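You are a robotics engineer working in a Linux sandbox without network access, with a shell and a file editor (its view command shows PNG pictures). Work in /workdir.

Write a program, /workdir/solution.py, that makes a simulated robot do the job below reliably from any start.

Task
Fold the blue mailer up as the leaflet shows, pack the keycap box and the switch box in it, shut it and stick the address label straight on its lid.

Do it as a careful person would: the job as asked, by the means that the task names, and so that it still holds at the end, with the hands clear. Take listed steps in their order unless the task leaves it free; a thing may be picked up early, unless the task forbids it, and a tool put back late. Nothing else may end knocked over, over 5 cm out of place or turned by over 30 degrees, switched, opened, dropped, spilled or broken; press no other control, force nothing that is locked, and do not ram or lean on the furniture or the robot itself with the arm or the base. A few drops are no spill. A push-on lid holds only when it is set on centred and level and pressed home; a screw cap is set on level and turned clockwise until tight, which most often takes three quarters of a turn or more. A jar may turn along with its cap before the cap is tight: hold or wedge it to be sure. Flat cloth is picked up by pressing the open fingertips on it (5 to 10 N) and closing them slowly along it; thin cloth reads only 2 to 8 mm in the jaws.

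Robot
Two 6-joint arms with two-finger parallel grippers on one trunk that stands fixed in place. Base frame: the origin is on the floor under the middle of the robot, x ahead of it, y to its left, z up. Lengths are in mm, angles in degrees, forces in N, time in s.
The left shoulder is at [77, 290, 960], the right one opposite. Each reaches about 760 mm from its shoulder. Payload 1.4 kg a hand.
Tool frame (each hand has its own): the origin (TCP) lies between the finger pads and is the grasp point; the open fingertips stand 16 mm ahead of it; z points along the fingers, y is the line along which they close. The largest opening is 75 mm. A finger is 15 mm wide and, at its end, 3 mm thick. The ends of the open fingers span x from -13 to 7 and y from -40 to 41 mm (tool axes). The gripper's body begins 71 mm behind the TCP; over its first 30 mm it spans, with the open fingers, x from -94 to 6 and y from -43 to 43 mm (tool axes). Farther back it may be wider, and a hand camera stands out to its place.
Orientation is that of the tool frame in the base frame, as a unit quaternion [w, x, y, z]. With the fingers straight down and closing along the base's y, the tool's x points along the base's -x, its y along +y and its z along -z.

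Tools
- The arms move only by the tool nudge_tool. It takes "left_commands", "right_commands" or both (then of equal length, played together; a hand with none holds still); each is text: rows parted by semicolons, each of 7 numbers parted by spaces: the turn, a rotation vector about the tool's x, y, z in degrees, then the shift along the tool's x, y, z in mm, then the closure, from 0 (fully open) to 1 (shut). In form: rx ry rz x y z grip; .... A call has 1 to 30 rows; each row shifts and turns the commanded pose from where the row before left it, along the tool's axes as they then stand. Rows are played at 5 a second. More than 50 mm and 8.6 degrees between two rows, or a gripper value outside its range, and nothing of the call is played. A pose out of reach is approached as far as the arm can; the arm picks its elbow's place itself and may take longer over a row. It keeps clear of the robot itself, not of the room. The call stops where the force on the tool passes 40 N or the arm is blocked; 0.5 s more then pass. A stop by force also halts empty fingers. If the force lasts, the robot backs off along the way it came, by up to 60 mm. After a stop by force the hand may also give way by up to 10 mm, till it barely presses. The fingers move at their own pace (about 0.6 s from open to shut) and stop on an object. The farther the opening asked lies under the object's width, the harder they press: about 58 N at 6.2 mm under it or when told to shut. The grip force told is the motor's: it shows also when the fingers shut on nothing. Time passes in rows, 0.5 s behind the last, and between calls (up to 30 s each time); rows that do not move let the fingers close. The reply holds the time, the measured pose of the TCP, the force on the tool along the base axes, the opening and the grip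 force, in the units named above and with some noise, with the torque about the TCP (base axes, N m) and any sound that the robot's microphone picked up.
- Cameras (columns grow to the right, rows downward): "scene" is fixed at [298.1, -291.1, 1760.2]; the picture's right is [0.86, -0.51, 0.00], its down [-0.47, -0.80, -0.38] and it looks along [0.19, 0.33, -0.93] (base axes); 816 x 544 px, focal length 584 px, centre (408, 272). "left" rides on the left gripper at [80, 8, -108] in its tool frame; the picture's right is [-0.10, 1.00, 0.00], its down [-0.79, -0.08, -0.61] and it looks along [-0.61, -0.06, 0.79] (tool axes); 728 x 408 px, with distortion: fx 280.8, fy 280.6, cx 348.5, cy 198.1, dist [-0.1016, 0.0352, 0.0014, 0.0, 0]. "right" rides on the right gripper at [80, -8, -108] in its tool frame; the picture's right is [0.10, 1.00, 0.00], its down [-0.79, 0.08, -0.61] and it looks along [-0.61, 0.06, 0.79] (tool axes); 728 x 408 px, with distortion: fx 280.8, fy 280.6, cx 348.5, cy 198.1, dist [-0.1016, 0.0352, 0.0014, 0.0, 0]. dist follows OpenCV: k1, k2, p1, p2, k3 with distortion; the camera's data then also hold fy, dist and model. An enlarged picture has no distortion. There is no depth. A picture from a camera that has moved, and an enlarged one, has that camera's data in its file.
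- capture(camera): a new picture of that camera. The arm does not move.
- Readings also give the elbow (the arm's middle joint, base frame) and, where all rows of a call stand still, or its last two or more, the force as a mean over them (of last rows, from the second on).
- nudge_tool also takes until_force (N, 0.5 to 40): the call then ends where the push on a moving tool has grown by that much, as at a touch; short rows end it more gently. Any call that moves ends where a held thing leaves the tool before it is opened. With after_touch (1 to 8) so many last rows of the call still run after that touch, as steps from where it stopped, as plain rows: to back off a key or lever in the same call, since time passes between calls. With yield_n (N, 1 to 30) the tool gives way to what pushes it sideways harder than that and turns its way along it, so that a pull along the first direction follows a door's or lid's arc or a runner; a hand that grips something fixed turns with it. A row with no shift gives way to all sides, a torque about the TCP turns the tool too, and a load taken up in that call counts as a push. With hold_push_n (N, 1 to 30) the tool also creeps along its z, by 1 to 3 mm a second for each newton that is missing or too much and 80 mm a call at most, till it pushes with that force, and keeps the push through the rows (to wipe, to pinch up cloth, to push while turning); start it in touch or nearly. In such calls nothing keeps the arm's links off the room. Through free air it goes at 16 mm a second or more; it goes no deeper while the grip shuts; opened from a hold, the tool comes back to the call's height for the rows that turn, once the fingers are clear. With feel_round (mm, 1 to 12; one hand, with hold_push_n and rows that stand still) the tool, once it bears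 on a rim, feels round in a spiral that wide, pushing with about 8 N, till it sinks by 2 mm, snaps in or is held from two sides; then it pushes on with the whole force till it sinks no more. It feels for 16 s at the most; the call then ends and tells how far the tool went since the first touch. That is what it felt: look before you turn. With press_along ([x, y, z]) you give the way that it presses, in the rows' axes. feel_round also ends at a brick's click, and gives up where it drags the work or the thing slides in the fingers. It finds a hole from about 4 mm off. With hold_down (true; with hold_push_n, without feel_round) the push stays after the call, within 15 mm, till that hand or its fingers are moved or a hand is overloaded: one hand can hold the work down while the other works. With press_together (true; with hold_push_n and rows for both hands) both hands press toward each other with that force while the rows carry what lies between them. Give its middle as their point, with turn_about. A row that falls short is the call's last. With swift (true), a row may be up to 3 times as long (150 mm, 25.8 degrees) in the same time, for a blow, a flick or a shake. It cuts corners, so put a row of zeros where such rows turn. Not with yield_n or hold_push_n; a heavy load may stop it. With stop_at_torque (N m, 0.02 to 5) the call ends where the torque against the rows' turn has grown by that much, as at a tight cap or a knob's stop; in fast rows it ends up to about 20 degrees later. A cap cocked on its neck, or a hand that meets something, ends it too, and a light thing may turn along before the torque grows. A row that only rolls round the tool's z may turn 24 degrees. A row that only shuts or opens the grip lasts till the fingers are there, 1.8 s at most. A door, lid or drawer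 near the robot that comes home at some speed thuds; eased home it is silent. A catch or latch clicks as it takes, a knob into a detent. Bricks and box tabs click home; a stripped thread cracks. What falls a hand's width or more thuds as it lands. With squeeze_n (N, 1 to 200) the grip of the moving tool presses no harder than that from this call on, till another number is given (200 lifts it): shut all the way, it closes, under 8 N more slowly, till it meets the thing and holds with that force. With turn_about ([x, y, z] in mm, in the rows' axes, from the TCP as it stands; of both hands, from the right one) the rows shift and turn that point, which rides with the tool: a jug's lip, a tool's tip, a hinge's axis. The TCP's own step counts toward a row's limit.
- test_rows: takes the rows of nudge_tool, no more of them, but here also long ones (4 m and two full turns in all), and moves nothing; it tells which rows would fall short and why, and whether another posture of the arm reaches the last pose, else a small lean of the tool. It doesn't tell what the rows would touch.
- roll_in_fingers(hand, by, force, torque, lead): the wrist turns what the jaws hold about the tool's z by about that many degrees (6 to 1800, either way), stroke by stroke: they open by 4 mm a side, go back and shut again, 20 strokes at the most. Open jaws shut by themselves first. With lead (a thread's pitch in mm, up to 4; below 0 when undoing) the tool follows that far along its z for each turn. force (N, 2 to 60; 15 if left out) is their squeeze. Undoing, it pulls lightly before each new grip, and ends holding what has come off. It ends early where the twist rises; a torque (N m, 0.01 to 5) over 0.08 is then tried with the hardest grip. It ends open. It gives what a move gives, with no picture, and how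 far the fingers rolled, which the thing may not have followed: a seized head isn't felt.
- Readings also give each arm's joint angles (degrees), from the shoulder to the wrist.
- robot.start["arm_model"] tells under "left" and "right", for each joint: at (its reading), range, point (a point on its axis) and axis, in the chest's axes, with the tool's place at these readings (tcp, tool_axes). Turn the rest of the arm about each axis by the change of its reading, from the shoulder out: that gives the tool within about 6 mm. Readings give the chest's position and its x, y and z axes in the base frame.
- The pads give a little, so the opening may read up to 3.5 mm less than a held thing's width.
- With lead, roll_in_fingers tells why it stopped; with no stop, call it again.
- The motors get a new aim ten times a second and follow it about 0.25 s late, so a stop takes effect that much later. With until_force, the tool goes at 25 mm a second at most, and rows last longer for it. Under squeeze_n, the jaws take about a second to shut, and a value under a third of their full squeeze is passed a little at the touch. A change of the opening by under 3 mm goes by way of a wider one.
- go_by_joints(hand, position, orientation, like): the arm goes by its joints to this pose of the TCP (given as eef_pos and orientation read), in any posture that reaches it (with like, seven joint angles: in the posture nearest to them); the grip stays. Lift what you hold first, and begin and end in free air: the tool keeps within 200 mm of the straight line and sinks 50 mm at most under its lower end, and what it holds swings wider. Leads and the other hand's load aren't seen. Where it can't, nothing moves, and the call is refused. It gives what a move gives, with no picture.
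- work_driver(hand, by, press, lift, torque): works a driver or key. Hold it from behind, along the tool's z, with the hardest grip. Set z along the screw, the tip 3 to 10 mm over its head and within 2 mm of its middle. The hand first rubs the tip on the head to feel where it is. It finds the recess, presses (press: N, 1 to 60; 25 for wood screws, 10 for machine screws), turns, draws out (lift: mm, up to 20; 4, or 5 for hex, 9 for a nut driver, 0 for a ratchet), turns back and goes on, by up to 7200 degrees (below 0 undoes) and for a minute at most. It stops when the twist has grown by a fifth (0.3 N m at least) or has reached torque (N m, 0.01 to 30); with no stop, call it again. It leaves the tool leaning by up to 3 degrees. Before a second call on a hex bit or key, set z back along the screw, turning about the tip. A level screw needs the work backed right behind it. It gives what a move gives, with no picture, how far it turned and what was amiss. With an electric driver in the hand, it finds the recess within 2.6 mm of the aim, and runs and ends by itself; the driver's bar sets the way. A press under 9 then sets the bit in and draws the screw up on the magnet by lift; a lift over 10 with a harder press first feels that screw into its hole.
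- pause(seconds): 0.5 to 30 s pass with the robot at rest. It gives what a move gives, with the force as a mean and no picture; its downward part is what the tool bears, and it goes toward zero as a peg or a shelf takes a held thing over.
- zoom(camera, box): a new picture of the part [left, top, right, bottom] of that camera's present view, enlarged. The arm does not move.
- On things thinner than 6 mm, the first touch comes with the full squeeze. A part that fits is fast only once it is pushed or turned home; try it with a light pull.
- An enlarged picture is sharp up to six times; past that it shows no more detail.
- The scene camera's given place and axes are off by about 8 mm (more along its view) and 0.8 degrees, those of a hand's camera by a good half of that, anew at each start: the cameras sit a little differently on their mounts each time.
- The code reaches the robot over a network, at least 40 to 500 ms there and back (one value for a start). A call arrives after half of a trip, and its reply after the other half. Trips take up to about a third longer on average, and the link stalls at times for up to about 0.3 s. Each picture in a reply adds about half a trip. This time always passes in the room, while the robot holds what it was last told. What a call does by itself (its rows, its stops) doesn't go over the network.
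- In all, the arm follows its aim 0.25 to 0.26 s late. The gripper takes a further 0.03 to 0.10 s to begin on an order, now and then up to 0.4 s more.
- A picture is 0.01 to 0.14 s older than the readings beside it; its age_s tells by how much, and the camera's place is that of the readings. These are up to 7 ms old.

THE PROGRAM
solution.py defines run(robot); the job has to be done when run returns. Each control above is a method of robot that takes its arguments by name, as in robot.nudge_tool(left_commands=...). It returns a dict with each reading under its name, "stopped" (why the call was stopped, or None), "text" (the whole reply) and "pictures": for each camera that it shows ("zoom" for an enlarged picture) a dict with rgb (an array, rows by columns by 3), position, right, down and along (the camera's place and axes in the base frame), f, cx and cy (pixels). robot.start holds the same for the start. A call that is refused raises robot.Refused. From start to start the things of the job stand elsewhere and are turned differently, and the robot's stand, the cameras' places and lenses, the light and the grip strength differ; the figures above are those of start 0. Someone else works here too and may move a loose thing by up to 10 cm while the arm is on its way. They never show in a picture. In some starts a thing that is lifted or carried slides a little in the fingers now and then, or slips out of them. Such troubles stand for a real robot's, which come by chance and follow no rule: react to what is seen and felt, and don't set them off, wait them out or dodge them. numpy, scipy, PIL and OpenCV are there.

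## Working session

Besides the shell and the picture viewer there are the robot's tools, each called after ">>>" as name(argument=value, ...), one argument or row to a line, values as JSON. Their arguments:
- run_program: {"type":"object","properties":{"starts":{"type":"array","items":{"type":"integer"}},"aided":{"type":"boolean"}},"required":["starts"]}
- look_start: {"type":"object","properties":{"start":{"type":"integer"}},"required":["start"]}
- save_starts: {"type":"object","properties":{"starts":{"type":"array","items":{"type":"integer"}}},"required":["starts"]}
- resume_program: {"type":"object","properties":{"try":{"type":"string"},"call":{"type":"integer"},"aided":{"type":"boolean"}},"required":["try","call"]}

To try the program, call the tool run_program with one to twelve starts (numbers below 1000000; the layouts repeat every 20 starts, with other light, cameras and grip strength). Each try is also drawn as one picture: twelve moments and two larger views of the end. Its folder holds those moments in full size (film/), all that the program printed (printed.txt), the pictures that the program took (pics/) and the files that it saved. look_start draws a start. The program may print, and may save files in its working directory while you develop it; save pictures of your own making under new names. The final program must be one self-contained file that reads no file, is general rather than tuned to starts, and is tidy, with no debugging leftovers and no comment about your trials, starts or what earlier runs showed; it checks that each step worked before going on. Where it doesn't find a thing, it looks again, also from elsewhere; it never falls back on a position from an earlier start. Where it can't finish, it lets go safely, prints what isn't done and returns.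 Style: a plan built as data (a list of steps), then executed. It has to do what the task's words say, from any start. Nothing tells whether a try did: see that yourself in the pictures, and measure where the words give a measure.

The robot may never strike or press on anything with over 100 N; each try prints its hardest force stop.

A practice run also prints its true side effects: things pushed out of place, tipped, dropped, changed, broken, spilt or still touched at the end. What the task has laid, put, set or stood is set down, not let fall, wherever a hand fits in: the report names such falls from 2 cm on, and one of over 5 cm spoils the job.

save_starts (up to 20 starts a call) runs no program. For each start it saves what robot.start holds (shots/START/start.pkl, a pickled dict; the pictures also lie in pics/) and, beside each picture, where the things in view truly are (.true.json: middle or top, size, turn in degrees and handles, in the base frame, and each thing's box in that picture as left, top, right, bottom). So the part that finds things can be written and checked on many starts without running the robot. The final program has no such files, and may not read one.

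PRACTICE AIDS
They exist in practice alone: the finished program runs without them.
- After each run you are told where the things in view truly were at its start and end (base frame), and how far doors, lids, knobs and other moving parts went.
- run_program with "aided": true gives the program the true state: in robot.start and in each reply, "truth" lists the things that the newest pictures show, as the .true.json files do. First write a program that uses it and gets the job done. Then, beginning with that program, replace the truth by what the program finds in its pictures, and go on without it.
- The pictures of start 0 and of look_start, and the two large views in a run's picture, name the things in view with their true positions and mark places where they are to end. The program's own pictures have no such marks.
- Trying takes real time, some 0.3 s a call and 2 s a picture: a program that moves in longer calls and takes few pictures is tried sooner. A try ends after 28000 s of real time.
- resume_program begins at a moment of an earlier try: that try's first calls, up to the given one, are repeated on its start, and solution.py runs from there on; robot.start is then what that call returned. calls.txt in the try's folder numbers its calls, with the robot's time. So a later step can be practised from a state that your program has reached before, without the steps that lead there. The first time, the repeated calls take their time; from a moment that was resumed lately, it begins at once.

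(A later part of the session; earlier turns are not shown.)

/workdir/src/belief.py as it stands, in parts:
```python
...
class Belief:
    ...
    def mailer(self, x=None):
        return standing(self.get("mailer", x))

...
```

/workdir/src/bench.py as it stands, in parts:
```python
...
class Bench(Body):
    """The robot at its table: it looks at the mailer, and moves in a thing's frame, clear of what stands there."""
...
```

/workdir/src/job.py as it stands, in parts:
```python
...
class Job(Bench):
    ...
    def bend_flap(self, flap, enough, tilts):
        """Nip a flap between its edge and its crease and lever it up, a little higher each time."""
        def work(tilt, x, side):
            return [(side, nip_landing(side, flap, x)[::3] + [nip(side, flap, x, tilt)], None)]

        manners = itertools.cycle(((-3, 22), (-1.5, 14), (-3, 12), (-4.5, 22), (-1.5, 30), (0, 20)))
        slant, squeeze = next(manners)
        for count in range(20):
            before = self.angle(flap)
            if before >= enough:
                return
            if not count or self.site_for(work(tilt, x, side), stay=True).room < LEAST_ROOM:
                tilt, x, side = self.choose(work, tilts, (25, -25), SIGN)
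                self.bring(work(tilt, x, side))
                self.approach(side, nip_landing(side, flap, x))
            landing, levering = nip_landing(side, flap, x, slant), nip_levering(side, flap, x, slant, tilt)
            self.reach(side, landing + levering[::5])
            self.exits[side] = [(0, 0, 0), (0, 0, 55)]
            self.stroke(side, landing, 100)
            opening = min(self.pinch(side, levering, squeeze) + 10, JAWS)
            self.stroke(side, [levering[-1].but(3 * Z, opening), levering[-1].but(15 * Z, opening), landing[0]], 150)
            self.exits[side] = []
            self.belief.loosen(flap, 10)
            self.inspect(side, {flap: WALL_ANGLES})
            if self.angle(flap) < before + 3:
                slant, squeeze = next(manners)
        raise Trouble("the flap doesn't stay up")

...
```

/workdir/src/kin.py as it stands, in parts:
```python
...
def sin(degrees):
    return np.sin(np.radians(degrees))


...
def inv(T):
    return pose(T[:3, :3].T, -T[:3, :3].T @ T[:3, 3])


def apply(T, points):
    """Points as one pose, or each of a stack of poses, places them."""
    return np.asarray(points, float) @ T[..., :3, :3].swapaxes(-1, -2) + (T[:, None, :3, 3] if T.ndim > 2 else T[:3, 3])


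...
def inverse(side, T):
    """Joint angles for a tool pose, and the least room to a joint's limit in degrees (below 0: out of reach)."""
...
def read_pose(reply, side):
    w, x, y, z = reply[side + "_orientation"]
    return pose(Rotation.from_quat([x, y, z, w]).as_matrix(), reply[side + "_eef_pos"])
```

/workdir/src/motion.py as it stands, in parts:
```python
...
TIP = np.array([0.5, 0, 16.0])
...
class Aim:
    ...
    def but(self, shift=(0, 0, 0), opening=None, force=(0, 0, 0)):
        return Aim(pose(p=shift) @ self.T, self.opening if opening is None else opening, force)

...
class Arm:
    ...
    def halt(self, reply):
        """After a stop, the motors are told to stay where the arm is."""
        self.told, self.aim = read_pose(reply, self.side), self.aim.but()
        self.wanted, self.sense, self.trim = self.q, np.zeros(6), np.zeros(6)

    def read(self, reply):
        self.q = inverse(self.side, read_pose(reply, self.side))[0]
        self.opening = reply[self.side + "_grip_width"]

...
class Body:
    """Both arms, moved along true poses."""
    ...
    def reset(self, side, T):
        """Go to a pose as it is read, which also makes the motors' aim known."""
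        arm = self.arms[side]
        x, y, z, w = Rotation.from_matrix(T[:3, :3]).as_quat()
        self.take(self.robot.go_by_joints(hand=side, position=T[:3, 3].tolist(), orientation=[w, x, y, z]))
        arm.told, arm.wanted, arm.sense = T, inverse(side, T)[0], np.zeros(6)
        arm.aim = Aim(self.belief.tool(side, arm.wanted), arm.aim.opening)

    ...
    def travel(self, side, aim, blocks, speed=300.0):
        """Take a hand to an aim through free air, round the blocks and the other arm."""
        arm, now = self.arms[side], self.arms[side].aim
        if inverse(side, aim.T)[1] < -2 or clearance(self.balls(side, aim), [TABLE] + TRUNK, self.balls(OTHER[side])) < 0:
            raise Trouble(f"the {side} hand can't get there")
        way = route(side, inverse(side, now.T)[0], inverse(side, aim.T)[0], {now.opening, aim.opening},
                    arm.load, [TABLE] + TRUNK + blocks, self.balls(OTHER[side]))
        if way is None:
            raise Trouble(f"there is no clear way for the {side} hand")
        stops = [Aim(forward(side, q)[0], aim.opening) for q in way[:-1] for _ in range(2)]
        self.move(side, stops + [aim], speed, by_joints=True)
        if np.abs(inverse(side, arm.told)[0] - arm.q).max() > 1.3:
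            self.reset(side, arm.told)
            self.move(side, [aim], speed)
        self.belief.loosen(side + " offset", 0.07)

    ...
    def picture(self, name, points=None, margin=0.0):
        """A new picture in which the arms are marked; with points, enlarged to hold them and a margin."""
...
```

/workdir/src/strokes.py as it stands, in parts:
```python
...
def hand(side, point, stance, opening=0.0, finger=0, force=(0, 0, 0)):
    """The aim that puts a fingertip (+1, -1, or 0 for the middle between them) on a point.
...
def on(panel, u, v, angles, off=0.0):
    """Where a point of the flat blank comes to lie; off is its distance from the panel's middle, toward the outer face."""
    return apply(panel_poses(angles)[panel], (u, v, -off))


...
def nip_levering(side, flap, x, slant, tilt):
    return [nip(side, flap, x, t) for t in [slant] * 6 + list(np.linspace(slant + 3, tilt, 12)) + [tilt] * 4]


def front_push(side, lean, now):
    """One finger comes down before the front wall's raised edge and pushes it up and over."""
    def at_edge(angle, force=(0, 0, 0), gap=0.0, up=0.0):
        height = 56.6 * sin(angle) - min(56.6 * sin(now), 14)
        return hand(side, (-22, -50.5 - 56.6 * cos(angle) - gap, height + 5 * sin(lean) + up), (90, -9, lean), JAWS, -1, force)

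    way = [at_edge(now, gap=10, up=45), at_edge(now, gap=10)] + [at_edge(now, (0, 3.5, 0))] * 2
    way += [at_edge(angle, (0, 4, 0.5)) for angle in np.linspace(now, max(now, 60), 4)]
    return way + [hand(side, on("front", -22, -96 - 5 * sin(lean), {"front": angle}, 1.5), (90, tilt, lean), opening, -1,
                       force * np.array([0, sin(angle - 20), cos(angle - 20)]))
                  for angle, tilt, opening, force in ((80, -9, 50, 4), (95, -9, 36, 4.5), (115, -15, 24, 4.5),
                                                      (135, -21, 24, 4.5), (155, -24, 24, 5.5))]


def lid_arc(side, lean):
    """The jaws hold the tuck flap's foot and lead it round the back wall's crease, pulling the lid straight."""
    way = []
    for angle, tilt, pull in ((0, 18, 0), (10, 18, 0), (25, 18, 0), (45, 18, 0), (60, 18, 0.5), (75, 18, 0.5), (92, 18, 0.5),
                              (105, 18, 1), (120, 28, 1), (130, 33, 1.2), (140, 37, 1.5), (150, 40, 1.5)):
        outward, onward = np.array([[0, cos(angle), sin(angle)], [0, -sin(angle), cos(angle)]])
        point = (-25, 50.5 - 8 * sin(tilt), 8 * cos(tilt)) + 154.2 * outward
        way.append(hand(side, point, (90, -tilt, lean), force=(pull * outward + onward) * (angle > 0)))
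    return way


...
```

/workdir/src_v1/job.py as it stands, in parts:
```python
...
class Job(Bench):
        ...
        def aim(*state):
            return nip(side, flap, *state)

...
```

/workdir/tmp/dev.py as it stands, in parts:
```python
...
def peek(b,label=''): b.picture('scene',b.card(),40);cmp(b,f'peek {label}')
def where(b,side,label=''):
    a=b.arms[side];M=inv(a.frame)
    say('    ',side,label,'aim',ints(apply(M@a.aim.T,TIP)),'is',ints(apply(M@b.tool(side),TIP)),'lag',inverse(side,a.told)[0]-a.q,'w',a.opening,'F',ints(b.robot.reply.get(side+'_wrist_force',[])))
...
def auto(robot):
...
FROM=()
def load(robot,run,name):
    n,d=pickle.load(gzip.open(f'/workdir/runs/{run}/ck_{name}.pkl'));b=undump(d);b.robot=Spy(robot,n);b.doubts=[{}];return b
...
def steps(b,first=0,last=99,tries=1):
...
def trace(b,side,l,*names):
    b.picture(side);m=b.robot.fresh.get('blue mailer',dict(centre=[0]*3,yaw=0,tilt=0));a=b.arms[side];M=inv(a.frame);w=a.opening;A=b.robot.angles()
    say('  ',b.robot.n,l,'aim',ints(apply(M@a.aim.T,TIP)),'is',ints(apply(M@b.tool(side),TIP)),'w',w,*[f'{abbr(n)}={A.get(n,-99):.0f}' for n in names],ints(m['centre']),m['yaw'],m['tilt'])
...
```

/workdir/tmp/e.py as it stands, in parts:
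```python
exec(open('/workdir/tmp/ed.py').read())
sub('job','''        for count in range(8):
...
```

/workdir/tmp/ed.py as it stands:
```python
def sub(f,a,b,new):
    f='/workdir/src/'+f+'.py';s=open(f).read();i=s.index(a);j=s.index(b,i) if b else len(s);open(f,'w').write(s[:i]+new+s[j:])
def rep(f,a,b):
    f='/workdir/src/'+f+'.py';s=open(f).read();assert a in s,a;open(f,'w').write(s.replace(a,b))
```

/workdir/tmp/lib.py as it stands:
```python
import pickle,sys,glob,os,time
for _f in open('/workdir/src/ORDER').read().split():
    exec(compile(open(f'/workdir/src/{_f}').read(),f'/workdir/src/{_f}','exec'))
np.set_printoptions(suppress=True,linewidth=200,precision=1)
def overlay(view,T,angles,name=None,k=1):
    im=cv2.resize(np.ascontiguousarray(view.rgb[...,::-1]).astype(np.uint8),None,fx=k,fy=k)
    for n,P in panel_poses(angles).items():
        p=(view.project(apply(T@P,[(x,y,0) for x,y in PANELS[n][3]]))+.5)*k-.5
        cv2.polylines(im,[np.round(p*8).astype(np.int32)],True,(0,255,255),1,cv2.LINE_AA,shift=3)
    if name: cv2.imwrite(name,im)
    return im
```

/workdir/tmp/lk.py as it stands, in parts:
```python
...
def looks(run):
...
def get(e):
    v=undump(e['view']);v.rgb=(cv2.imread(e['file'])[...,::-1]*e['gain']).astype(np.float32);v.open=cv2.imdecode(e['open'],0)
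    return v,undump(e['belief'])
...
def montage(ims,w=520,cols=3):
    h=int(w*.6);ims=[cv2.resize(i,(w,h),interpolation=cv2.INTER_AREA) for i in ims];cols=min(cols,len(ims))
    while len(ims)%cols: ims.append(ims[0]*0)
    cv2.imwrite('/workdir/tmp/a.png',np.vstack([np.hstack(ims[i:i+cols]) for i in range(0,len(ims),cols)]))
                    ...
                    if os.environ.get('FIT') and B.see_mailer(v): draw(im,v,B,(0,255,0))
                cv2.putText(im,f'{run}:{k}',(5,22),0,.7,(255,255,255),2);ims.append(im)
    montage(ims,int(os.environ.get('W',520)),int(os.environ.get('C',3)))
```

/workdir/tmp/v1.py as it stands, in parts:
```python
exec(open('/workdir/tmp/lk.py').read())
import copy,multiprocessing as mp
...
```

```bash
cd /workdir; cat > tmp/q.py <<'E'
import sys;sys.argv=['x']
exec(open('/workdir/tmp/lk.py').read())
ims=[]
for run,ks in (('109_0',(55,73,91,115)),('109_4',None)):
    E=looks(run);K=list(E)
    if ks is None: ks=[k for k in K if k+2 in K and k-4 in K and k>45][3:5]
    for k in ks:
        v,B=get(E[k]);im=np.ascontiguousarray(v.rgb[...,::-1].clip(0,255)).astype(np.uint8)[90:240,230:480]
        im=cv2.resize(im,None,fx=2.4,fy=2.4,interpolation=cv2.INTER_CUBIC);im=cv2.convertScaleAbs(im,alpha=1.5)
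        cv2.putText(im,f'{run}:{k}',(5,22),0,.7,(255,255,255),2);ims.append(im)
        T=inv(B.mailer())@E[k]['tools']['left'];print(run,k,apply(T,TIP).round(1),np.degrees(np.arcsin(T[2,:2])).round(1))
montage(ims,600,3)
E
python3 tmp/q.py
```

```text
109_0 55 [-20.7 -66.7   2.1] [ -1.5 -13.7]
109_0 73 [-23.4 -70.6   4.8] [ -0.9 -14.4]
109_0 91 [-23.7 -66.1   3.8] [ -0.9 -13.6]
109_0 115 [-23.4 -63.4   3.4] [ -0.6 -13. ]
109_4 67 [ 24.  -72.7   4.6] [  0.7 -12.4]
109_4 89 [ 23.6 -60.4  -0.8] [  0.4 -11.2]
```

View /workdir/tmp/a.png

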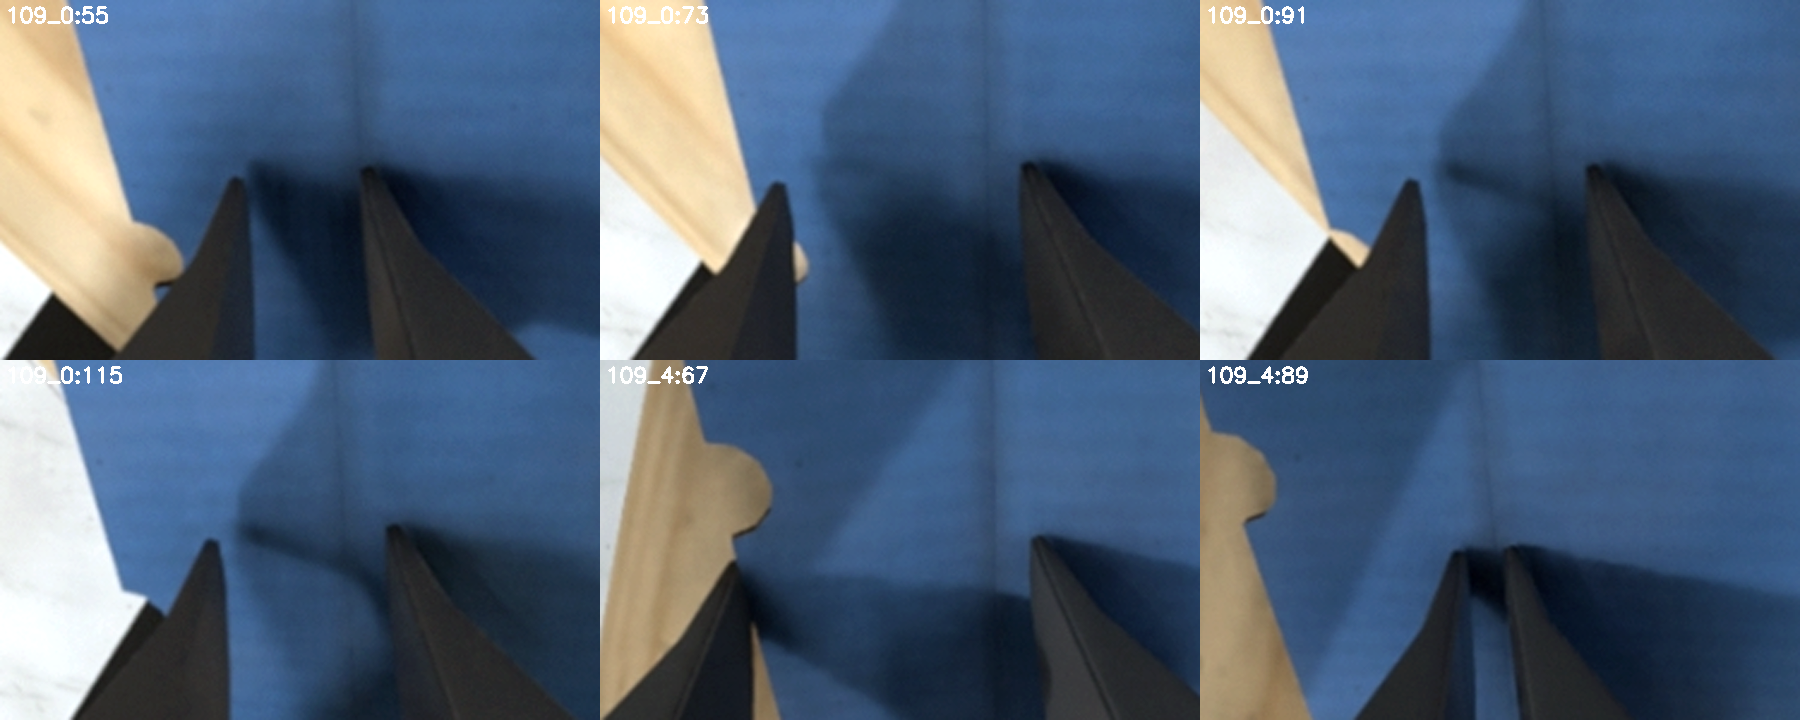

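```bash
cd /workdir; python3 - <<'E'
exec(open('tmp/ed.py').read())
rep('motion','''        if np.abs(inverse(side, arm.told)[0] - arm.q).max() > 1.3:
''','''        if arm.unsure:
''')
rep('motion','''        """After a stop, the motors are told to stay where the arm is."""
        self.told, self.aim = read_pose(reply, self.side), self.aim.but()
''','''        """After a stop, the motors are told to stay about where the arm is."""
        self.told, self.aim, self.unsure = read_pose(reply, self.side), self.aim.but(), True
''')
rep('motion','''        arm.told, arm.wanted, arm.sense = T, inverse(side, T)[0], np.zeros(6)
''','''        arm.told, arm.wanted, arm.sense, arm.unsure = T, inverse(side, T)[0], np.zeros(6), False
''')
rep('job','((-3, 22), (-1.5, 14), (-3, 12), (-4.5, 22), (-1.5, 30), (0, 20))','((-2, 10), (-3, 13), (-1.5, 16), (-1, 8.5), (-4, 12), (-2.5, 22))')
rep('strokes','[slant] * 6 + list(np.linspace(slant + 3, tilt, 12)) + [tilt] * 4','[slant] + list(np.arange(slant, tilt, 2.0)) + [tilt] * 4')
E
for d in runs/{098,099,100,101,102,103,104,105}_*; do [ -f $d/log.txt ] && grep -q '^## 5 ' $d/log.txt && echo "${d#runs/} $(sed -n '/^## 5 /,/^## 6 /p' $d/log.txt | grep -E 'chose' | head -1) $(sed -n '/^## 5 /,/^## 6 /p' $d/log.txt | grep -E 'front=' | tail -1 | cut -c1-90)"; done;  RAW=1 W=600 C=3 python3 tmp/lk.py 105_16:65,74,76
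```

```text
098_start0    chose ((15,48,5),16,'left')   133 l 181/195 442,88,-121 err 1,-4,1 front=42/41
098_start10    chose ((15,48,5),16,'right')   84 r 136/163 356,88,-86 err 7,8,-0 front=77/81
098_start13    chose ((0,36,-5),28,'right')   93 s 166/271 361,-0,-98 err 5,1,1 front=40/41
098_start4    chose ((0,36,-5),28,'right')   96 r 105/150 352,-41,-56 err 0,8,-0 front=118/84 LFE=0/-7 RFE=0/-7
098_start5    chose ((15,48,5),16,'right')   131 s 169/275 447,-76,-63 err 4,-7,-1 front=42/42
098_start6    chose ((15,48,5),16,'left')   92 r 146/167 346,124,-76 err 3,4,0 front=79/81
098_start7    chose ((15,48,5),16,'right')   73 r 145/169 354,159,-92 err 1,2,-1 front=77/81
099_start13    chose ((0,36,-5),28,'right')   86 peek failed 348,9,-109 err 3,4,-3 front=82/134
100_start13    chose ((0,36,-5),28,'right')   73 peek failed 347,9,-109 err -2,7,-6 front=82/72
101_start13    chose ((0,36,-5),28,'right')   71 peek failed 349,9,-109 err 2,4,-3 front=82/93
105_start0    chose ((15,48,5),16,'left')   80 l 91-0 416,99,-123 err -1,-10,0 front=87/86 LFE=0/-12 RFE=0/-12
105_start10    chose ((15,48,5),16,'right')   71 r 138-0 364,81,-87 err 7,7,0 front=80/84 LFE=0/-5 RFE=0/-5
105_start16    chose ((0,36,-5),28,'right')   76 s 213-1 410,16,-59 err 3,7,1 front=58/58
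105_start17    chose ((15,48,5),16,'right')   121 r 126-0 360,-6,-96 err -6,4,-1 front=81/84 LFE=0/-5 RFE=0/-5
105_start18    chose ((15,48,5),16,'left')   65 l 149-0 344,35,-73 err -1,-3,-0 front=84/85 LFE=0/-8 RFE=0/-8
105_start3    chose ((15,48,5),16,'left')   113 l 91-17 373,136,-85 err -4,-2,0 front=88/87 LFE=0/-12 RFE=0/-12
105_start4    chose ((0,36,-5),28,'left')   200 l 94-14 349,3,-69 err 1,4,1 front=76/86 LFE=0/-10 RFE=0/-10
105_start6    chose ((15,48,5),16,'left')   97 l 126-0 337,112,-72 err 9,3,0 front=80/86 LFE=0/-11 RFE=0/-11
```

View /workdir/tmp/a.png

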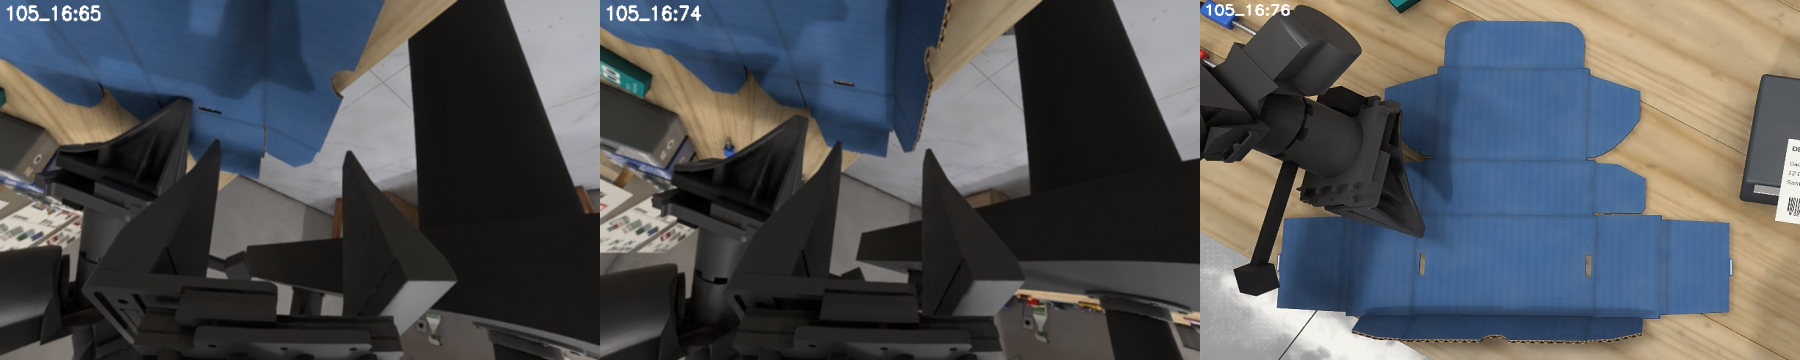

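```bash
cd /workdir; sed -i 's/^def load(robot,run,name):/def load(robot,run,name):\n    Arm.unsure=False/' tmp/dev.py; cat > tmp/r.py <<'E'
def run(robot):
    b,i=auto(robot)
    st=Bench.stroke
    def st2(b,side,aims,speed=80.):
        st(b,side,aims,speed)
        if speed==50: where(b,side);trace(b,side,'','front','left front ear','right front ear')
    Bench.stroke=st2
    w=Body.wait
    def w2(b,s): w(b,s);peek(b);b.picture('left')
    Body.wait=w2
    steps(b,i,i,1)
E
./mk tmp/r.py
```

```text
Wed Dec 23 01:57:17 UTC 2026
```

>>> resume_program(
  try="105_start16",
  call=60,
  aided=true,
)

```text
start 16: the program ran to its end; ended at 145 s after 26 calls; force stops 0; side effects: none; picture: runs/110_start16/film.png
truly, at the start (base frame, mm): blue mailer middle [410.0, 19.0, 741.0], turned -62.0 degrees; keycap box middle [628.0, 242.0, 748.0], turned -110.0 degrees; blue mailer inside top [413.0, 20.0, 743.0], turned -62.0 degrees; switch box middle [400.0, -291.0, 748.0], turned 157.0 degrees; address label middle [600.0, -189.0, 815.0], turned -68.0 degrees; blue mailer left wall top middle [344.0, 143.0, 741.0], turned to -0.0 degrees (shut 90.0, open 0.0); blue mailer left outer wall middle [359.0, 115.0, 741.0], turned to -0.0 degrees (shut 90.0, open 0.0); blue mailer left inner wall middle [330.0, 171.0, 741.0], turned to -0.0 degrees (shut 90.0, open 0.0); blue mailer left front ear middle [295.0, 70.0, 741.0], turned to -0.0 degrees (shut 90.0, open 0.0); blue mailer left back ear middle [433.0, 142.0, 741.0], turned to 0.0 degrees (shut 90.0, open 0.0); blue mailer front wall middle [340.0, -18.0, 741.0], turned to 0.0 degrees (shut 90.0, open 0.0); blue mailer right front ear middle [387.0, -105.0, 741.0], turned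 to -0.0 degrees (shut 90.0, open 0.0); blue mailer back wall middle [480.0, 55.0, 741.0], turned to -0.0 degrees (shut 90.0, open 0.0); blue mailer left lid wing middle [507.0, 171.0, 741.0], turned to 0.0 degrees (shut 90.0, open 0.0); blue mailer right outer wall middle [460.0, -78.0, 741.0], turned to -0.0 degrees (shut 90.0, open 0.0); blue mailer right wall top middle [475.0, -106.0, 741.0], turned to -0.0 degrees (shut 90.0, open 0.0)
truly, at the end (base frame, mm): blue mailer middle [406.0, 9.0, 741.0], turned -60.0 degrees; keycap box middle [628.0, 242.0, 748.0], turned -110.0 degrees; blue mailer inside top [409.0, 11.0, 743.0], turned -60.0 degrees; switch box middle [400.0, -291.0, 748.0], turned 157.0 degrees; address label middle [600.0, -189.0, 815.0], turned -68.0 degrees; blue mailer left outer wall middle [351.0, 104.0, 742.0], turned to 0.3 degrees (shut 90.0, open 0.0); blue mailer left back ear middle [423.0, 134.0, 742.0], turned to 0.2 degrees (shut 90.0, open 0.0); blue mailer left wall top middle [335.0, 131.0, 742.0], turned to -0.0 degrees (shut 90.0, open 0.0); blue mailer left front ear middle [300.0, 62.0, 765.0], turned to 0.2 degrees (shut 90.0, open 0.0); blue mailer back wall middle [474.0, 49.0, 742.0], turned to 0.0 degrees (shut 90.0, open 0.0); blue mailer left inner wall middle [320.0, 158.0, 742.0], turned to -0.0 degrees (shut 90.0, open 0.0); blue mailer front wall middle [349.0, -23.0, 766.0], turned to 58.8 degrees (shut 90.0, open 0.0); blue mailer left lid wing middle [496.0, 165.0, 742.0], turned to 0.0 degrees (shut 90.0, open 0.0); blue mailer lid middle [541.0, 88.0, 742.0], turned to -0.0 degrees (shut 90.0, open 0.0); blue mailer right back ear middle [522.0, -37.0, 742.0], turned to 0.2 degrees (shut 90.0, open 0.0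); blue mailer right front ear middle [399.0, -109.0, 765.0], turned to 0.2 degrees (shut 90.0, open 0.0)
truly, parts that move: blue mailer left wall top turns from 90 (shut) to 0 (open) degrees: -0 at the start, -0 to -0 on the way, -0 at the end; blue mailer left outer wall turns from 90 (shut) to 0 (open) degrees: -0 at the start, -0 to 0.3 on the way, 0.3 at the end; blue mailer left inner wall turns from 90 (shut) to 0 (open) degrees: -0 at the start, -0 to -0 on the way, -0 at the end; blue mailer left front ear turns from 90 (shut) to 0 (open) degrees: -0 at the start, -0 to 0.2 on the way, 0.2 at the end; blue mailer left back ear turns from 90 (shut) to 0 (open) degrees: 0 at the start, 0 to 0.2 on the way, 0.2 at the end; blue mailer front wall turns from 90 (shut) to 0 (open) degrees: 0 at the start, 0 to 99.8 on the way, 58.8 at the end; blue mailer right front ear turns from 90 (shut) to 0 (open) degrees: -0 at the start, -0 to 0.2 on the way, 0.2 at the end; blue mailer back wall turns from 90 (shut) to 0 (open) degrees: -0 at the start, -0.1 to 0.5 on the way, 0 at the end
```

```bash
cd /workdir; ./show 5; RAW=1 W=600 C=3 python3 tmp/lk.py 110_16:69-80
```

```text
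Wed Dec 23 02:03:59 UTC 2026
=== runs/110_start16
## 5 raise the front wall call 60 t 110.2 cpu 1
   chose ((0,36,-5),28,'right')
  62 l 109-0 404,16,-63 err 4,7,1 
  65 r 50-0 403,16,-63 err 3,7,1 
     right  aim -22,-36,51 is -23,-33,53 lag [-0.5 -0.2 -1.4 -5.2  0.4 -1.1] w 50.8 F -4,-2,-2
   67  aim -22,-36,51 is -23,-33,53 w 50.8 front=80 LFE=0 RFE=0 402,9,742 -63.0 0
     right  aim -22,-30,51 is -22,-23,53 lag [-0.4 -0.3 -1.2 -5.5  0.7 -1.3] w 35.9 F -2,-1,-1
   69  aim -22,-30,51 is -22,-23,53 w 35.9 front=100 LFE=0 RFE=0 403,9,742 -62.0 0
     right  aim -22,-20,47 is -25,13,62 lag [ 0.1 -1.3  0.8 -1.1  1.3 -0.3] w 23.9 F 3,2,-0
   71  aim -22,-20,47 is -25,13,62 w 23.9 front=59 LFE=0 RFE=0 406,9,741 -60.0 0
     right  aim -22,-7,39 is -21,17,50 lag [ 0.1  0.6  0.6 -0.7  0.7 -0.3] w 23.9 F -0,0,1
   73  aim -22,-7,39 is -21,17,50 w 23.9 front=59 LFE=0 RFE=0 406,9,741 -60.0 0
     right  aim -22,3,26 is -17,14,27 lag [ 0.1  0.8  0.1 -0.3  0.7 -0. ] w 23.9 F 2,1,1
   75  aim -22,3,26 is -17,14,27 w 23.9 front=59 LFE=0 RFE=0 406,9,741 -60.0 0
  77 peek  403,16,-63 err -3,7,-3 front=82/59
  81 r UNSEEN 62-89 403,16,-63 err -3,7,-3 front=82/59
  83 s 213-1 409,16,-59 err 3,7,1 front=59/59
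  85 r 165-0 409,15,-60 err 3,6,0 
TROUBLE 5 Trouble('the front wall leans out') ['raise_front:self.confirm(side, ["front"], 75, 96, "t', 'confirm:raise Trouble(complaint)']
  86 peek failed 409,15,-60 err 3,6,0 
```

View /workdir/tmp/a.png

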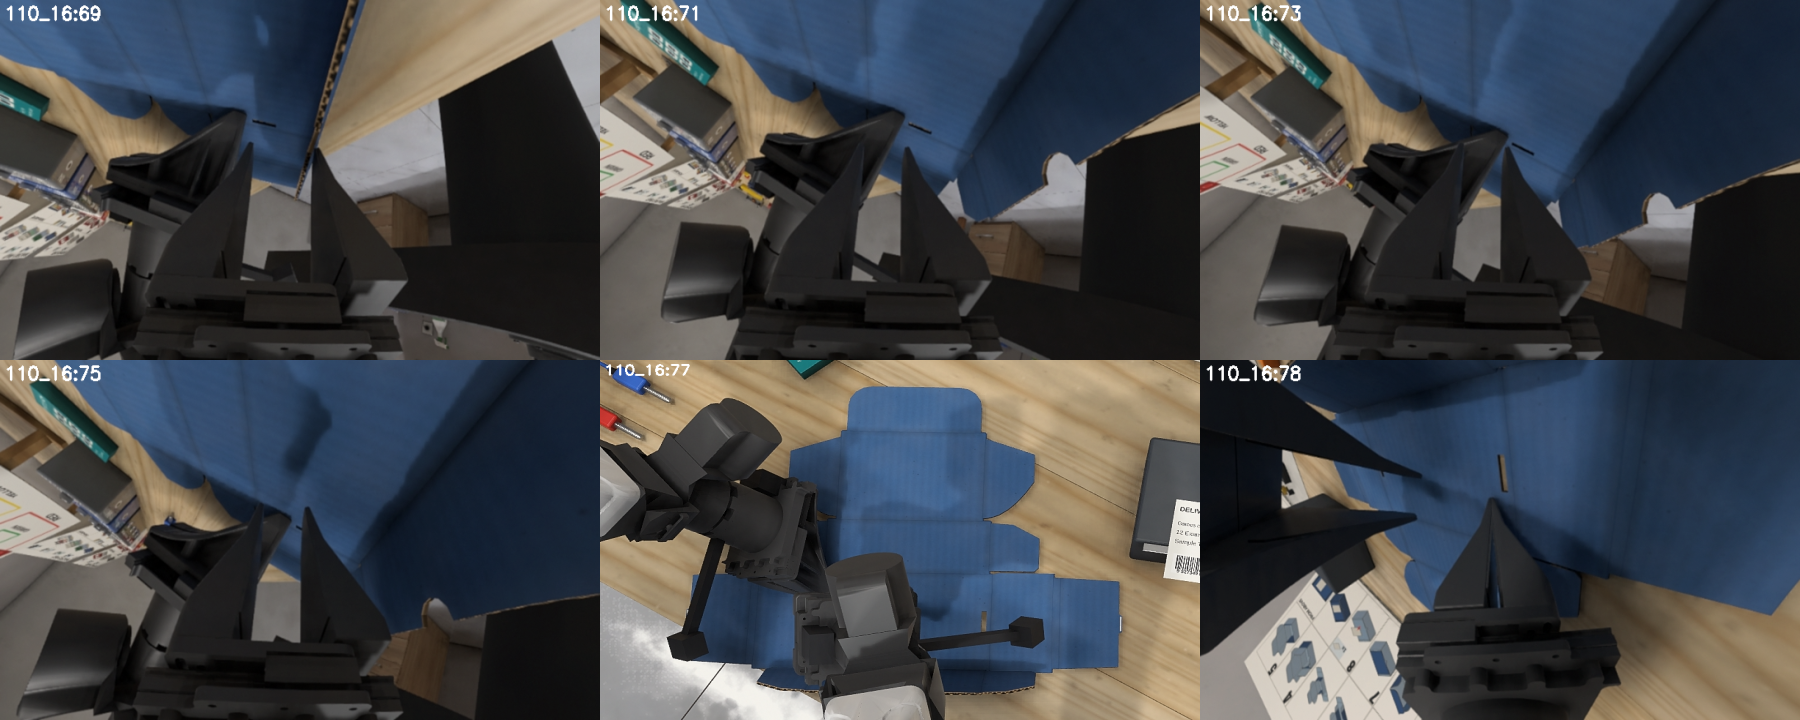

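```bash
cd /workdir; python3 - <<'E'
exec(open('tmp/ed.py').read())
sub('strokes','    return way + [hand(side, on("front", -22, -96','\n\ndef lid_arc','''    return way + [hand(side, on("front", -22, -94 - 5 * sin(lean), {"front": angle}, 1.5), (90, tilt, lean), opening, -1, (0, *force))
                  for angle, tilt, opening, force in ((80, -9, 50, (3.6, 1)), (95, -9, 36, (3.7, 0)), (115, -15, 24, (3.5, -1.3)),
                                                      (135, -21, 24, (3.2, -2.5)), (155, -24, 24, (3.5, -4)))]
''')
E
./mk tmp/r.py
```

```text
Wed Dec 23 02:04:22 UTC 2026
```

>>> resume_program(
  try="105_start16",
  call=60,
  aided=true,
)

```text
start 16: the program ran to its end; ended at 139 s after 21 calls; force stops 0; side effects: none; picture: runs/111_start16/film.png
truly, at the start (base frame, mm): blue mailer middle [410.0, 19.0, 741.0], turned -62.0 degrees; keycap box middle [628.0, 242.0, 748.0], turned -110.0 degrees; blue mailer inside top [413.0, 20.0, 743.0], turned -62.0 degrees; switch box middle [400.0, -291.0, 748.0], turned 157.0 degrees; address label middle [600.0, -189.0, 815.0], turned -68.0 degrees; blue mailer left wall top middle [344.0, 143.0, 741.0], turned to -0.0 degrees (shut 90.0, open 0.0); blue mailer left outer wall middle [359.0, 115.0, 741.0], turned to -0.0 degrees (shut 90.0, open 0.0); blue mailer left inner wall middle [330.0, 171.0, 741.0], turned to -0.0 degrees (shut 90.0, open 0.0); blue mailer left front ear middle [295.0, 70.0, 741.0], turned to -0.0 degrees (shut 90.0, open 0.0); blue mailer left back ear middle [433.0, 142.0, 741.0], turned to 0.0 degrees (shut 90.0, open 0.0); blue mailer front wall middle [340.0, -18.0, 741.0], turned to 0.0 degrees (shut 90.0, open 0.0); blue mailer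 right front ear middle [387.0, -105.0, 741.0], turned to -0.0 degrees (shut 90.0, open 0.0); blue mailer back wall middle [480.0, 55.0, 741.0], turned to -0.0 degrees (shut 90.0, open 0.0); blue mailer left lid wing middle [507.0, 171.0, 741.0], turned to 0.0 degrees (shut 90.0, open 0.0); blue mailer right outer wall middle [460.0, -78.0, 741.0], turned to -0.0 degrees (shut 90.0, open 0.0); blue mailer right wall top middle [475.0, -106.0, 741.0], turned to -0.0 degrees (shut 90.0, open 0.0)
truly, at the end (base frame, mm): blue mailer middle [405.0, 9.0, 742.0], turned -61.0 degrees; keycap box middle [628.0, 242.0, 748.0], turned -110.0 degrees; blue mailer inside top [409.0, 11.0, 743.0], turned -61.0 degrees; switch box middle [400.0, -291.0, 748.0], turned 157.0 degrees; address label middle [600.0, -189.0, 815.0], turned -68.0 degrees; blue mailer left outer wall middle [352.0, 104.0, 742.0], turned to 0.1 degrees (shut 90.0, open 0.0); blue mailer front wall middle [360.0, -17.0, 770.0], turned to 86.2 degrees (shut 90.0, open 0.0); blue mailer left back ear middle [424.0, 133.0, 742.0], turned to 0.2 degrees (shut 90.0, open 0.0); blue mailer left front ear middle [307.0, 67.0, 768.0], turned to -11.9 degrees (shut 90.0, open 0.0); blue mailer left wall top middle [336.0, 131.0, 742.0], turned to -0.0 degrees (shut 90.0, open 0.0); blue mailer back wall middle [474.0, 47.0, 742.0], turned to 0.0 degrees (shut 90.0, open 0.0); blue mailer left inner wall middle [321.0, 158.0, 742.0], turned to -0.0 degrees (shut 90.0, open 0.0); blue mailer right front ear middle [404.0, -105.0, 768.0], turned to -11.9 degrees (shut 90.0, open 0.0); blue mailer left lid wing middle [498.0, 164.0, 742.0], turned to 0.0 degrees (shut 90.0, open 0.0); blue mailer lid middle [542.0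, 85.0, 742.0], turned to -0.0 degrees (shut 90.0, open 0.0); blue mailer right outer wall middle [459.0, -86.0, 742.0], turned to 0.1 degrees (shut 90.0, open 0.0)
truly, parts that move: blue mailer left wall top turns from 90 (shut) to 0 (open) degrees: -0 at the start, -0 to -0 on the way, -0 at the end; blue mailer left outer wall turns from 90 (shut) to 0 (open) degrees: -0 at the start, -0 to 0.3 on the way, 0.1 at the end; blue mailer left inner wall turns from 90 (shut) to 0 (open) degrees: -0 at the start, -0 to -0 on the way, -0 at the end; blue mailer left front ear turns from 90 (shut) to 0 (open) degrees: -0 at the start, -27.9 to 0.2 on the way, -11.9 at the end; blue mailer left back ear turns from 90 (shut) to 0 (open) degrees: 0 at the start, 0 to 0.2 on the way, 0.2 at the end; blue mailer front wall turns from 90 (shut) to 0 (open) degrees: 0 at the start, 0 to 146.8 on the way, 86.2 at the end; blue mailer right front ear turns from 90 (shut) to 0 (open) degrees: -0 at the start, -27.9 to 0.2 on the way, -11.9 at the end; blue mailer back wall turns from 90 (shut) to 0 (open) degrees: -0 at the start, -0 to 0.2 on the way, 0 at the end
```

```bash
cd /workdir; ./show 5 | grep -v lag
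```

```text
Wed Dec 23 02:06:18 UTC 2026
=== runs/111_start16
## 5 raise the front wall call 60 t 110.2 cpu 1
   chose ((0,36,-5),28,'right')
  62 l 108-0 404,16,-63 err 4,7,1 
  65 r 48-0 403,16,-63 err 3,7,1 
   67  aim -22,-35,49 is -21,-35,49 w 50.9 front=77 LFE=0 RFE=0 403,9,742 -62.0 0
   69  aim -22,-30,49 is -20,-28,50 w 35.8 front=95 LFE=0 RFE=0 403,9,742 -62.0 0
   71  aim -22,-21,45 is -21,-15,46 w 24.2 front=120 LFE=0 RFE=0 405,9,741 -61.0 0
   73  aim -22,-8,38 is -20,-6,39 w 24.2 front=135 LFE=-2 RFE=-2 405,9,741 -61.0 0
   75  aim -22,1,26 is -19,-2,34 w 24.2 front=143 LFE=-18 RFE=-18 405,9,741 -61.0 0
  77 peek  403,16,-63 err -2,7,-2 front=82/147 LFE=0/-28 RFE=0/-28
  81 r 109-0 407,18,-60 err 2,9,1 front=86/86 LFE=0/-12 RFE=0/-12
## 6 DONE call 81 t 138.7 cpu 2
```

```bash
cd /workdir; cat > tmp/r.py <<'E'
def run(robot):
    b,i=auto(robot)
    st=Bench.stroke
    def st2(b,side,aims,speed=80.):
        if speed==60 and len(aims)==8:
            for k,a in enumerate(aims): st(b,side,[a],speed);trace(b,side,f'close{k}','lid','tuck','left wing','right wing','front')
            return
        st(b,side,aims,speed)
        if speed in(70,80): trace(b,side,side,'lid','tuck','left wing','right wing')
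    Bench.stroke=st2
    steps(b,i,15,1)
E
./mk tmp/r.py
```

```text
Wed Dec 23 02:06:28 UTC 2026
```

>>> resume_program(
  try="108_start10",
  call=301,
  aided=true,
)

```text
start 10: the program ran to its end; ended at 705 s after 48 calls; force stops 0; side effects: post box lid is still touched; post box flap is still touched; picture: runs/112_start10/film.png
truly, at the start (base frame, mm): blue mailer middle [302.0, 50.0, 741.0], turned -88.0 degrees; keycap box middle [575.0, 260.0, 748.0], turned -105.0 degrees; blue mailer inside top [306.0, 50.0, 743.0], turned -88.0 degrees; switch box middle [386.0, -183.0, 748.0], turned -41.0 degrees; address label middle [466.0, -133.0, 815.0], turned -86.0 degrees; blue mailer left back ear middle [377.0, 151.0, 741.0], turned to 0.0 degrees (shut 90.0, open 0.0); blue mailer left wall top middle [298.0, 191.0, 741.0], turned to -0.0 degrees (shut 90.0, open 0.0); blue mailer left outer wall middle [299.0, 159.0, 741.0], turned to -0.0 degrees (shut 90.0, open 0.0); blue mailer left inner wall middle [297.0, 222.0, 741.0], turned to -0.0 degrees (shut 90.0, open 0.0); blue mailer right inner wall middle [307.0, -121.0, 741.0], turned to -0.0 degrees (shut 90.0, open 0.0); blue mailer right wall top middle [306.0, -90.0, 741.0], turned to -0.0 degrees (shut 90.0, open 0.0); label feeder middle [509.0, -130.0, 777.0], turned -86.0 degrees; blue mailer left lid wing middle [456.0, 145.0, 741.0], turned to 0.0 degrees (shut 90.0, open 0.0); blue mailer right outer wall middle [305.0, -59.0, 741.0], turned to -0.0 degrees (shut 90.0, open 0.0); blue mailer right back ear middle [383.0, -46.0, 741.0], turned to 0.0 degrees (shut 90.0, open 0.0); blue mailer left front ear middle [222.0, 147.0, 741.0], turned to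 -0.0 degrees (shut 90.0, open 0.0)
truly, at the end (base frame, mm): blue mailer middle [304.0, 345.0, 908.0], turned 21.0 degrees; keycap box middle [277.0, 343.0, 924.0], turned 21.0 degrees; blue mailer inside top [303.0, 349.0, 908.0], turned 21.0 degrees; switch box middle [328.0, 368.0, 907.0], turned 21.0 degrees; address label middle [466.0, -133.0, 815.0], turned -86.0 degrees; blue mailer tuck flap middle [324.0, 397.0, 1045.0], turned to 89.3 degrees (shut 90.0, open 0.0); blue mailer lid middle [303.0, 414.0, 997.0], turned to 10.4 degrees (shut 90.0, open 0.0); blue mailer left lid wing middle [251.0, 371.0, 1015.0], turned to 95.9 degrees (shut 90.0, open 0.0); blue mailer right lid wing middle [369.0, 418.0, 981.0], turned to 103.2 degrees (shut 90.0, open 0.0); blue mailer left wall top middle [243.0, 337.0, 982.0], turned to 83.0 degrees (shut 90.0, open 0.0); blue mailer back wall middle [288.0, 399.0, 923.0], turned to 91.2 degrees (shut 90.0, open 0.0); blue mailer left inner wall middle [243.0, 329.0, 955.0], turned to 96.2 degrees (shut 90.0, open 0.0); blue mailer left outer wall middle [236.0, 326.0, 956.0], turned to 89.5 degrees (shut 90.0, open 0.0); blue mailer right wall top middle [382.0, 391.0, 941.0], turned to 83.4 degrees (shut 90.0, open 0.0); blue mailer front wall middle [330.0, 308.0, 947.0], turned to 85.4 degrees (shut 90.0, open 0.0); blue mailer left front ear middle [252.0, 301.0, 962.0], turned to 89.4 degrees (shut 90.0, open 0.0)
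truly, parts that move: blue mailer left back ear turns from 90 (shut) to 0 (open) degrees: 0 at the start, 0 to 89.4 on the way, 89.4 at the end; blue mailer left wall top turns from 90 (shut) to 0 (open) degrees: -0 at the start, -0 to 83.5 on the way, 83 at the end; blue mailer left outer wall turns from 90 (shut) to 0 (open) degrees: -0 at the start, -0 to 89.5 on the way, 89.5 at the end; blue mailer left inner wall turns from 90 (shut) to 0 (open) degrees: -0 at the start, -0 to 96.2 on the way, 96.2 at the end; blue mailer right inner wall turns from 90 (shut) to 0 (open) degrees: -0 at the start, -0 to 112.2 on the way, 95.8 at the end; blue mailer right wall top turns from 90 (shut) to 0 (open) degrees: -0 at the start, -0 to 94.5 on the way, 83.4 at the end; blue mailer left lid wing turns from 90 (shut) to 0 (open) degrees: 0 at the start, -1.4 to 172 on the way, 95.9 at the end; blue mailer right outer wall turns from 90 (shut) to 0 (open) degrees: -0 at the start, -0 to 90.5 on the way, 89.5 at the end
```

```bash
cd /workdir; ./show 15
```

```text
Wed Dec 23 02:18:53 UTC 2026
=== runs/112_start10
## 15 shut the lid call 301 t 611.5 cpu 1
   chose (-48,57,'left')
  303 l UNSEEN 64-19 373,68,-97 err 4,2,0 
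     left pinch 308 aim -56,55,109 is -55,49,107 lag [ 0.1  0.3 -0.4  0.2 -0.4  0. ] w 2.2 F -1,-0,-0
   site 373,68,-97 15
  310 r 95-2 371,68,-97 err 11,1,0 LI=100/96
   312 right aim 48,56,108 is 53,52,99 w 47.9 lid=1 tuck=4 LW=0 RW=127 360,69,742 -97.0 0
     right pinch 313 aim 46,48,108 is 50,44,99 lag [ 0.3 -1.1  0.1 -1.4  0.3  0.2] w 19.2 F 2,-1,1
  316 l UNSEEN 27-9 371,68,-97 err 12,-3,3 RW=170/172
   318 left aim -48,56,107 is -51,54,105 w 48.3 lid=2 tuck=4 LW=141 RW=172 357,72,742 -101.0 0
     left pinch 319 aim -46,48,107 is -49,46,104 lag [ 0.6 -0.8 -0.  -0.4 -0.9  1. ] w 19.6 F 7,2,-1
   323 right aim 46,31,104 is 49,28,99 w 4.3 lid=16 tuck=4 LW=96 RW=172 358,74,744 -99.0 2
  324 s 118-41 370,74,-99 err 12,-0,-0 TILT 2 front=78/84 lid=19/16 LW=96/96
   327 left aim -15,10,119 is -13,2,129 w 44.6 lid=17 tuck=103 LW=96 RW=172 357,70,742 -99.0 0
   331 close0 aim -15,-3,105 is -13,-0,111 w 49.4 lid=15 tuck=116 LW=96 RW=103 front=86 355,70,741 -99.0 0
   333 close1 aim -15,-13,90 is -12,-11,98 w 49.4 lid=30 tuck=116 LW=96 RW=103 front=86 357,69,741 -99.0 0
   335 close2 aim -15,-18,78 is -10,-12,88 w 49.3 lid=41 tuck=116 LW=96 RW=103 front=86 362,66,741 -99.0 0
   337 close3 aim -15,-21,66 is -10,-14,77 w 49.3 lid=51 tuck=116 LW=96 RW=103 front=86 365,65,741 -98.0 0
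   339 close4 aim -15,-27,70 is -8,-3,93 w 49.3 lid=35 tuck=116 LW=96 RW=103 front=86 368,62,741 -98.0 0
   341 close5 aim -15,-35,75 is -6,5,99 w 55.4 lid=19 tuck=105 LW=96 RW=103 front=86 365,61,741 -98.0 0
   343 close6 aim -15,-44,64 is -5,0,88 w 70.8 lid=22 tuck=93 LW=96 RW=103 front=86 365,61,741 -98.0 0
   345 close7 aim -15,-44,62 is -5,4,77 w 70.8 lid=24 tuck=104 LW=96 RW=103 front=86 364,61,741 -99.0 0
  349 s UNSEEN 0-227 370,74,-99 err 66,-271,-120 TILT 21 front=78/85 lid=90/10 tuck=88/89 LI=100/96 RW=95/103
## 16 DONE call 349 t 704.0 cpu 4
```

```bash
cd /workdir; RAW=1 W=600 C=3 python3 tmp/lk.py 112_10:312,324,327,331,337,339,341,345,349
```

```text
(no output)
```

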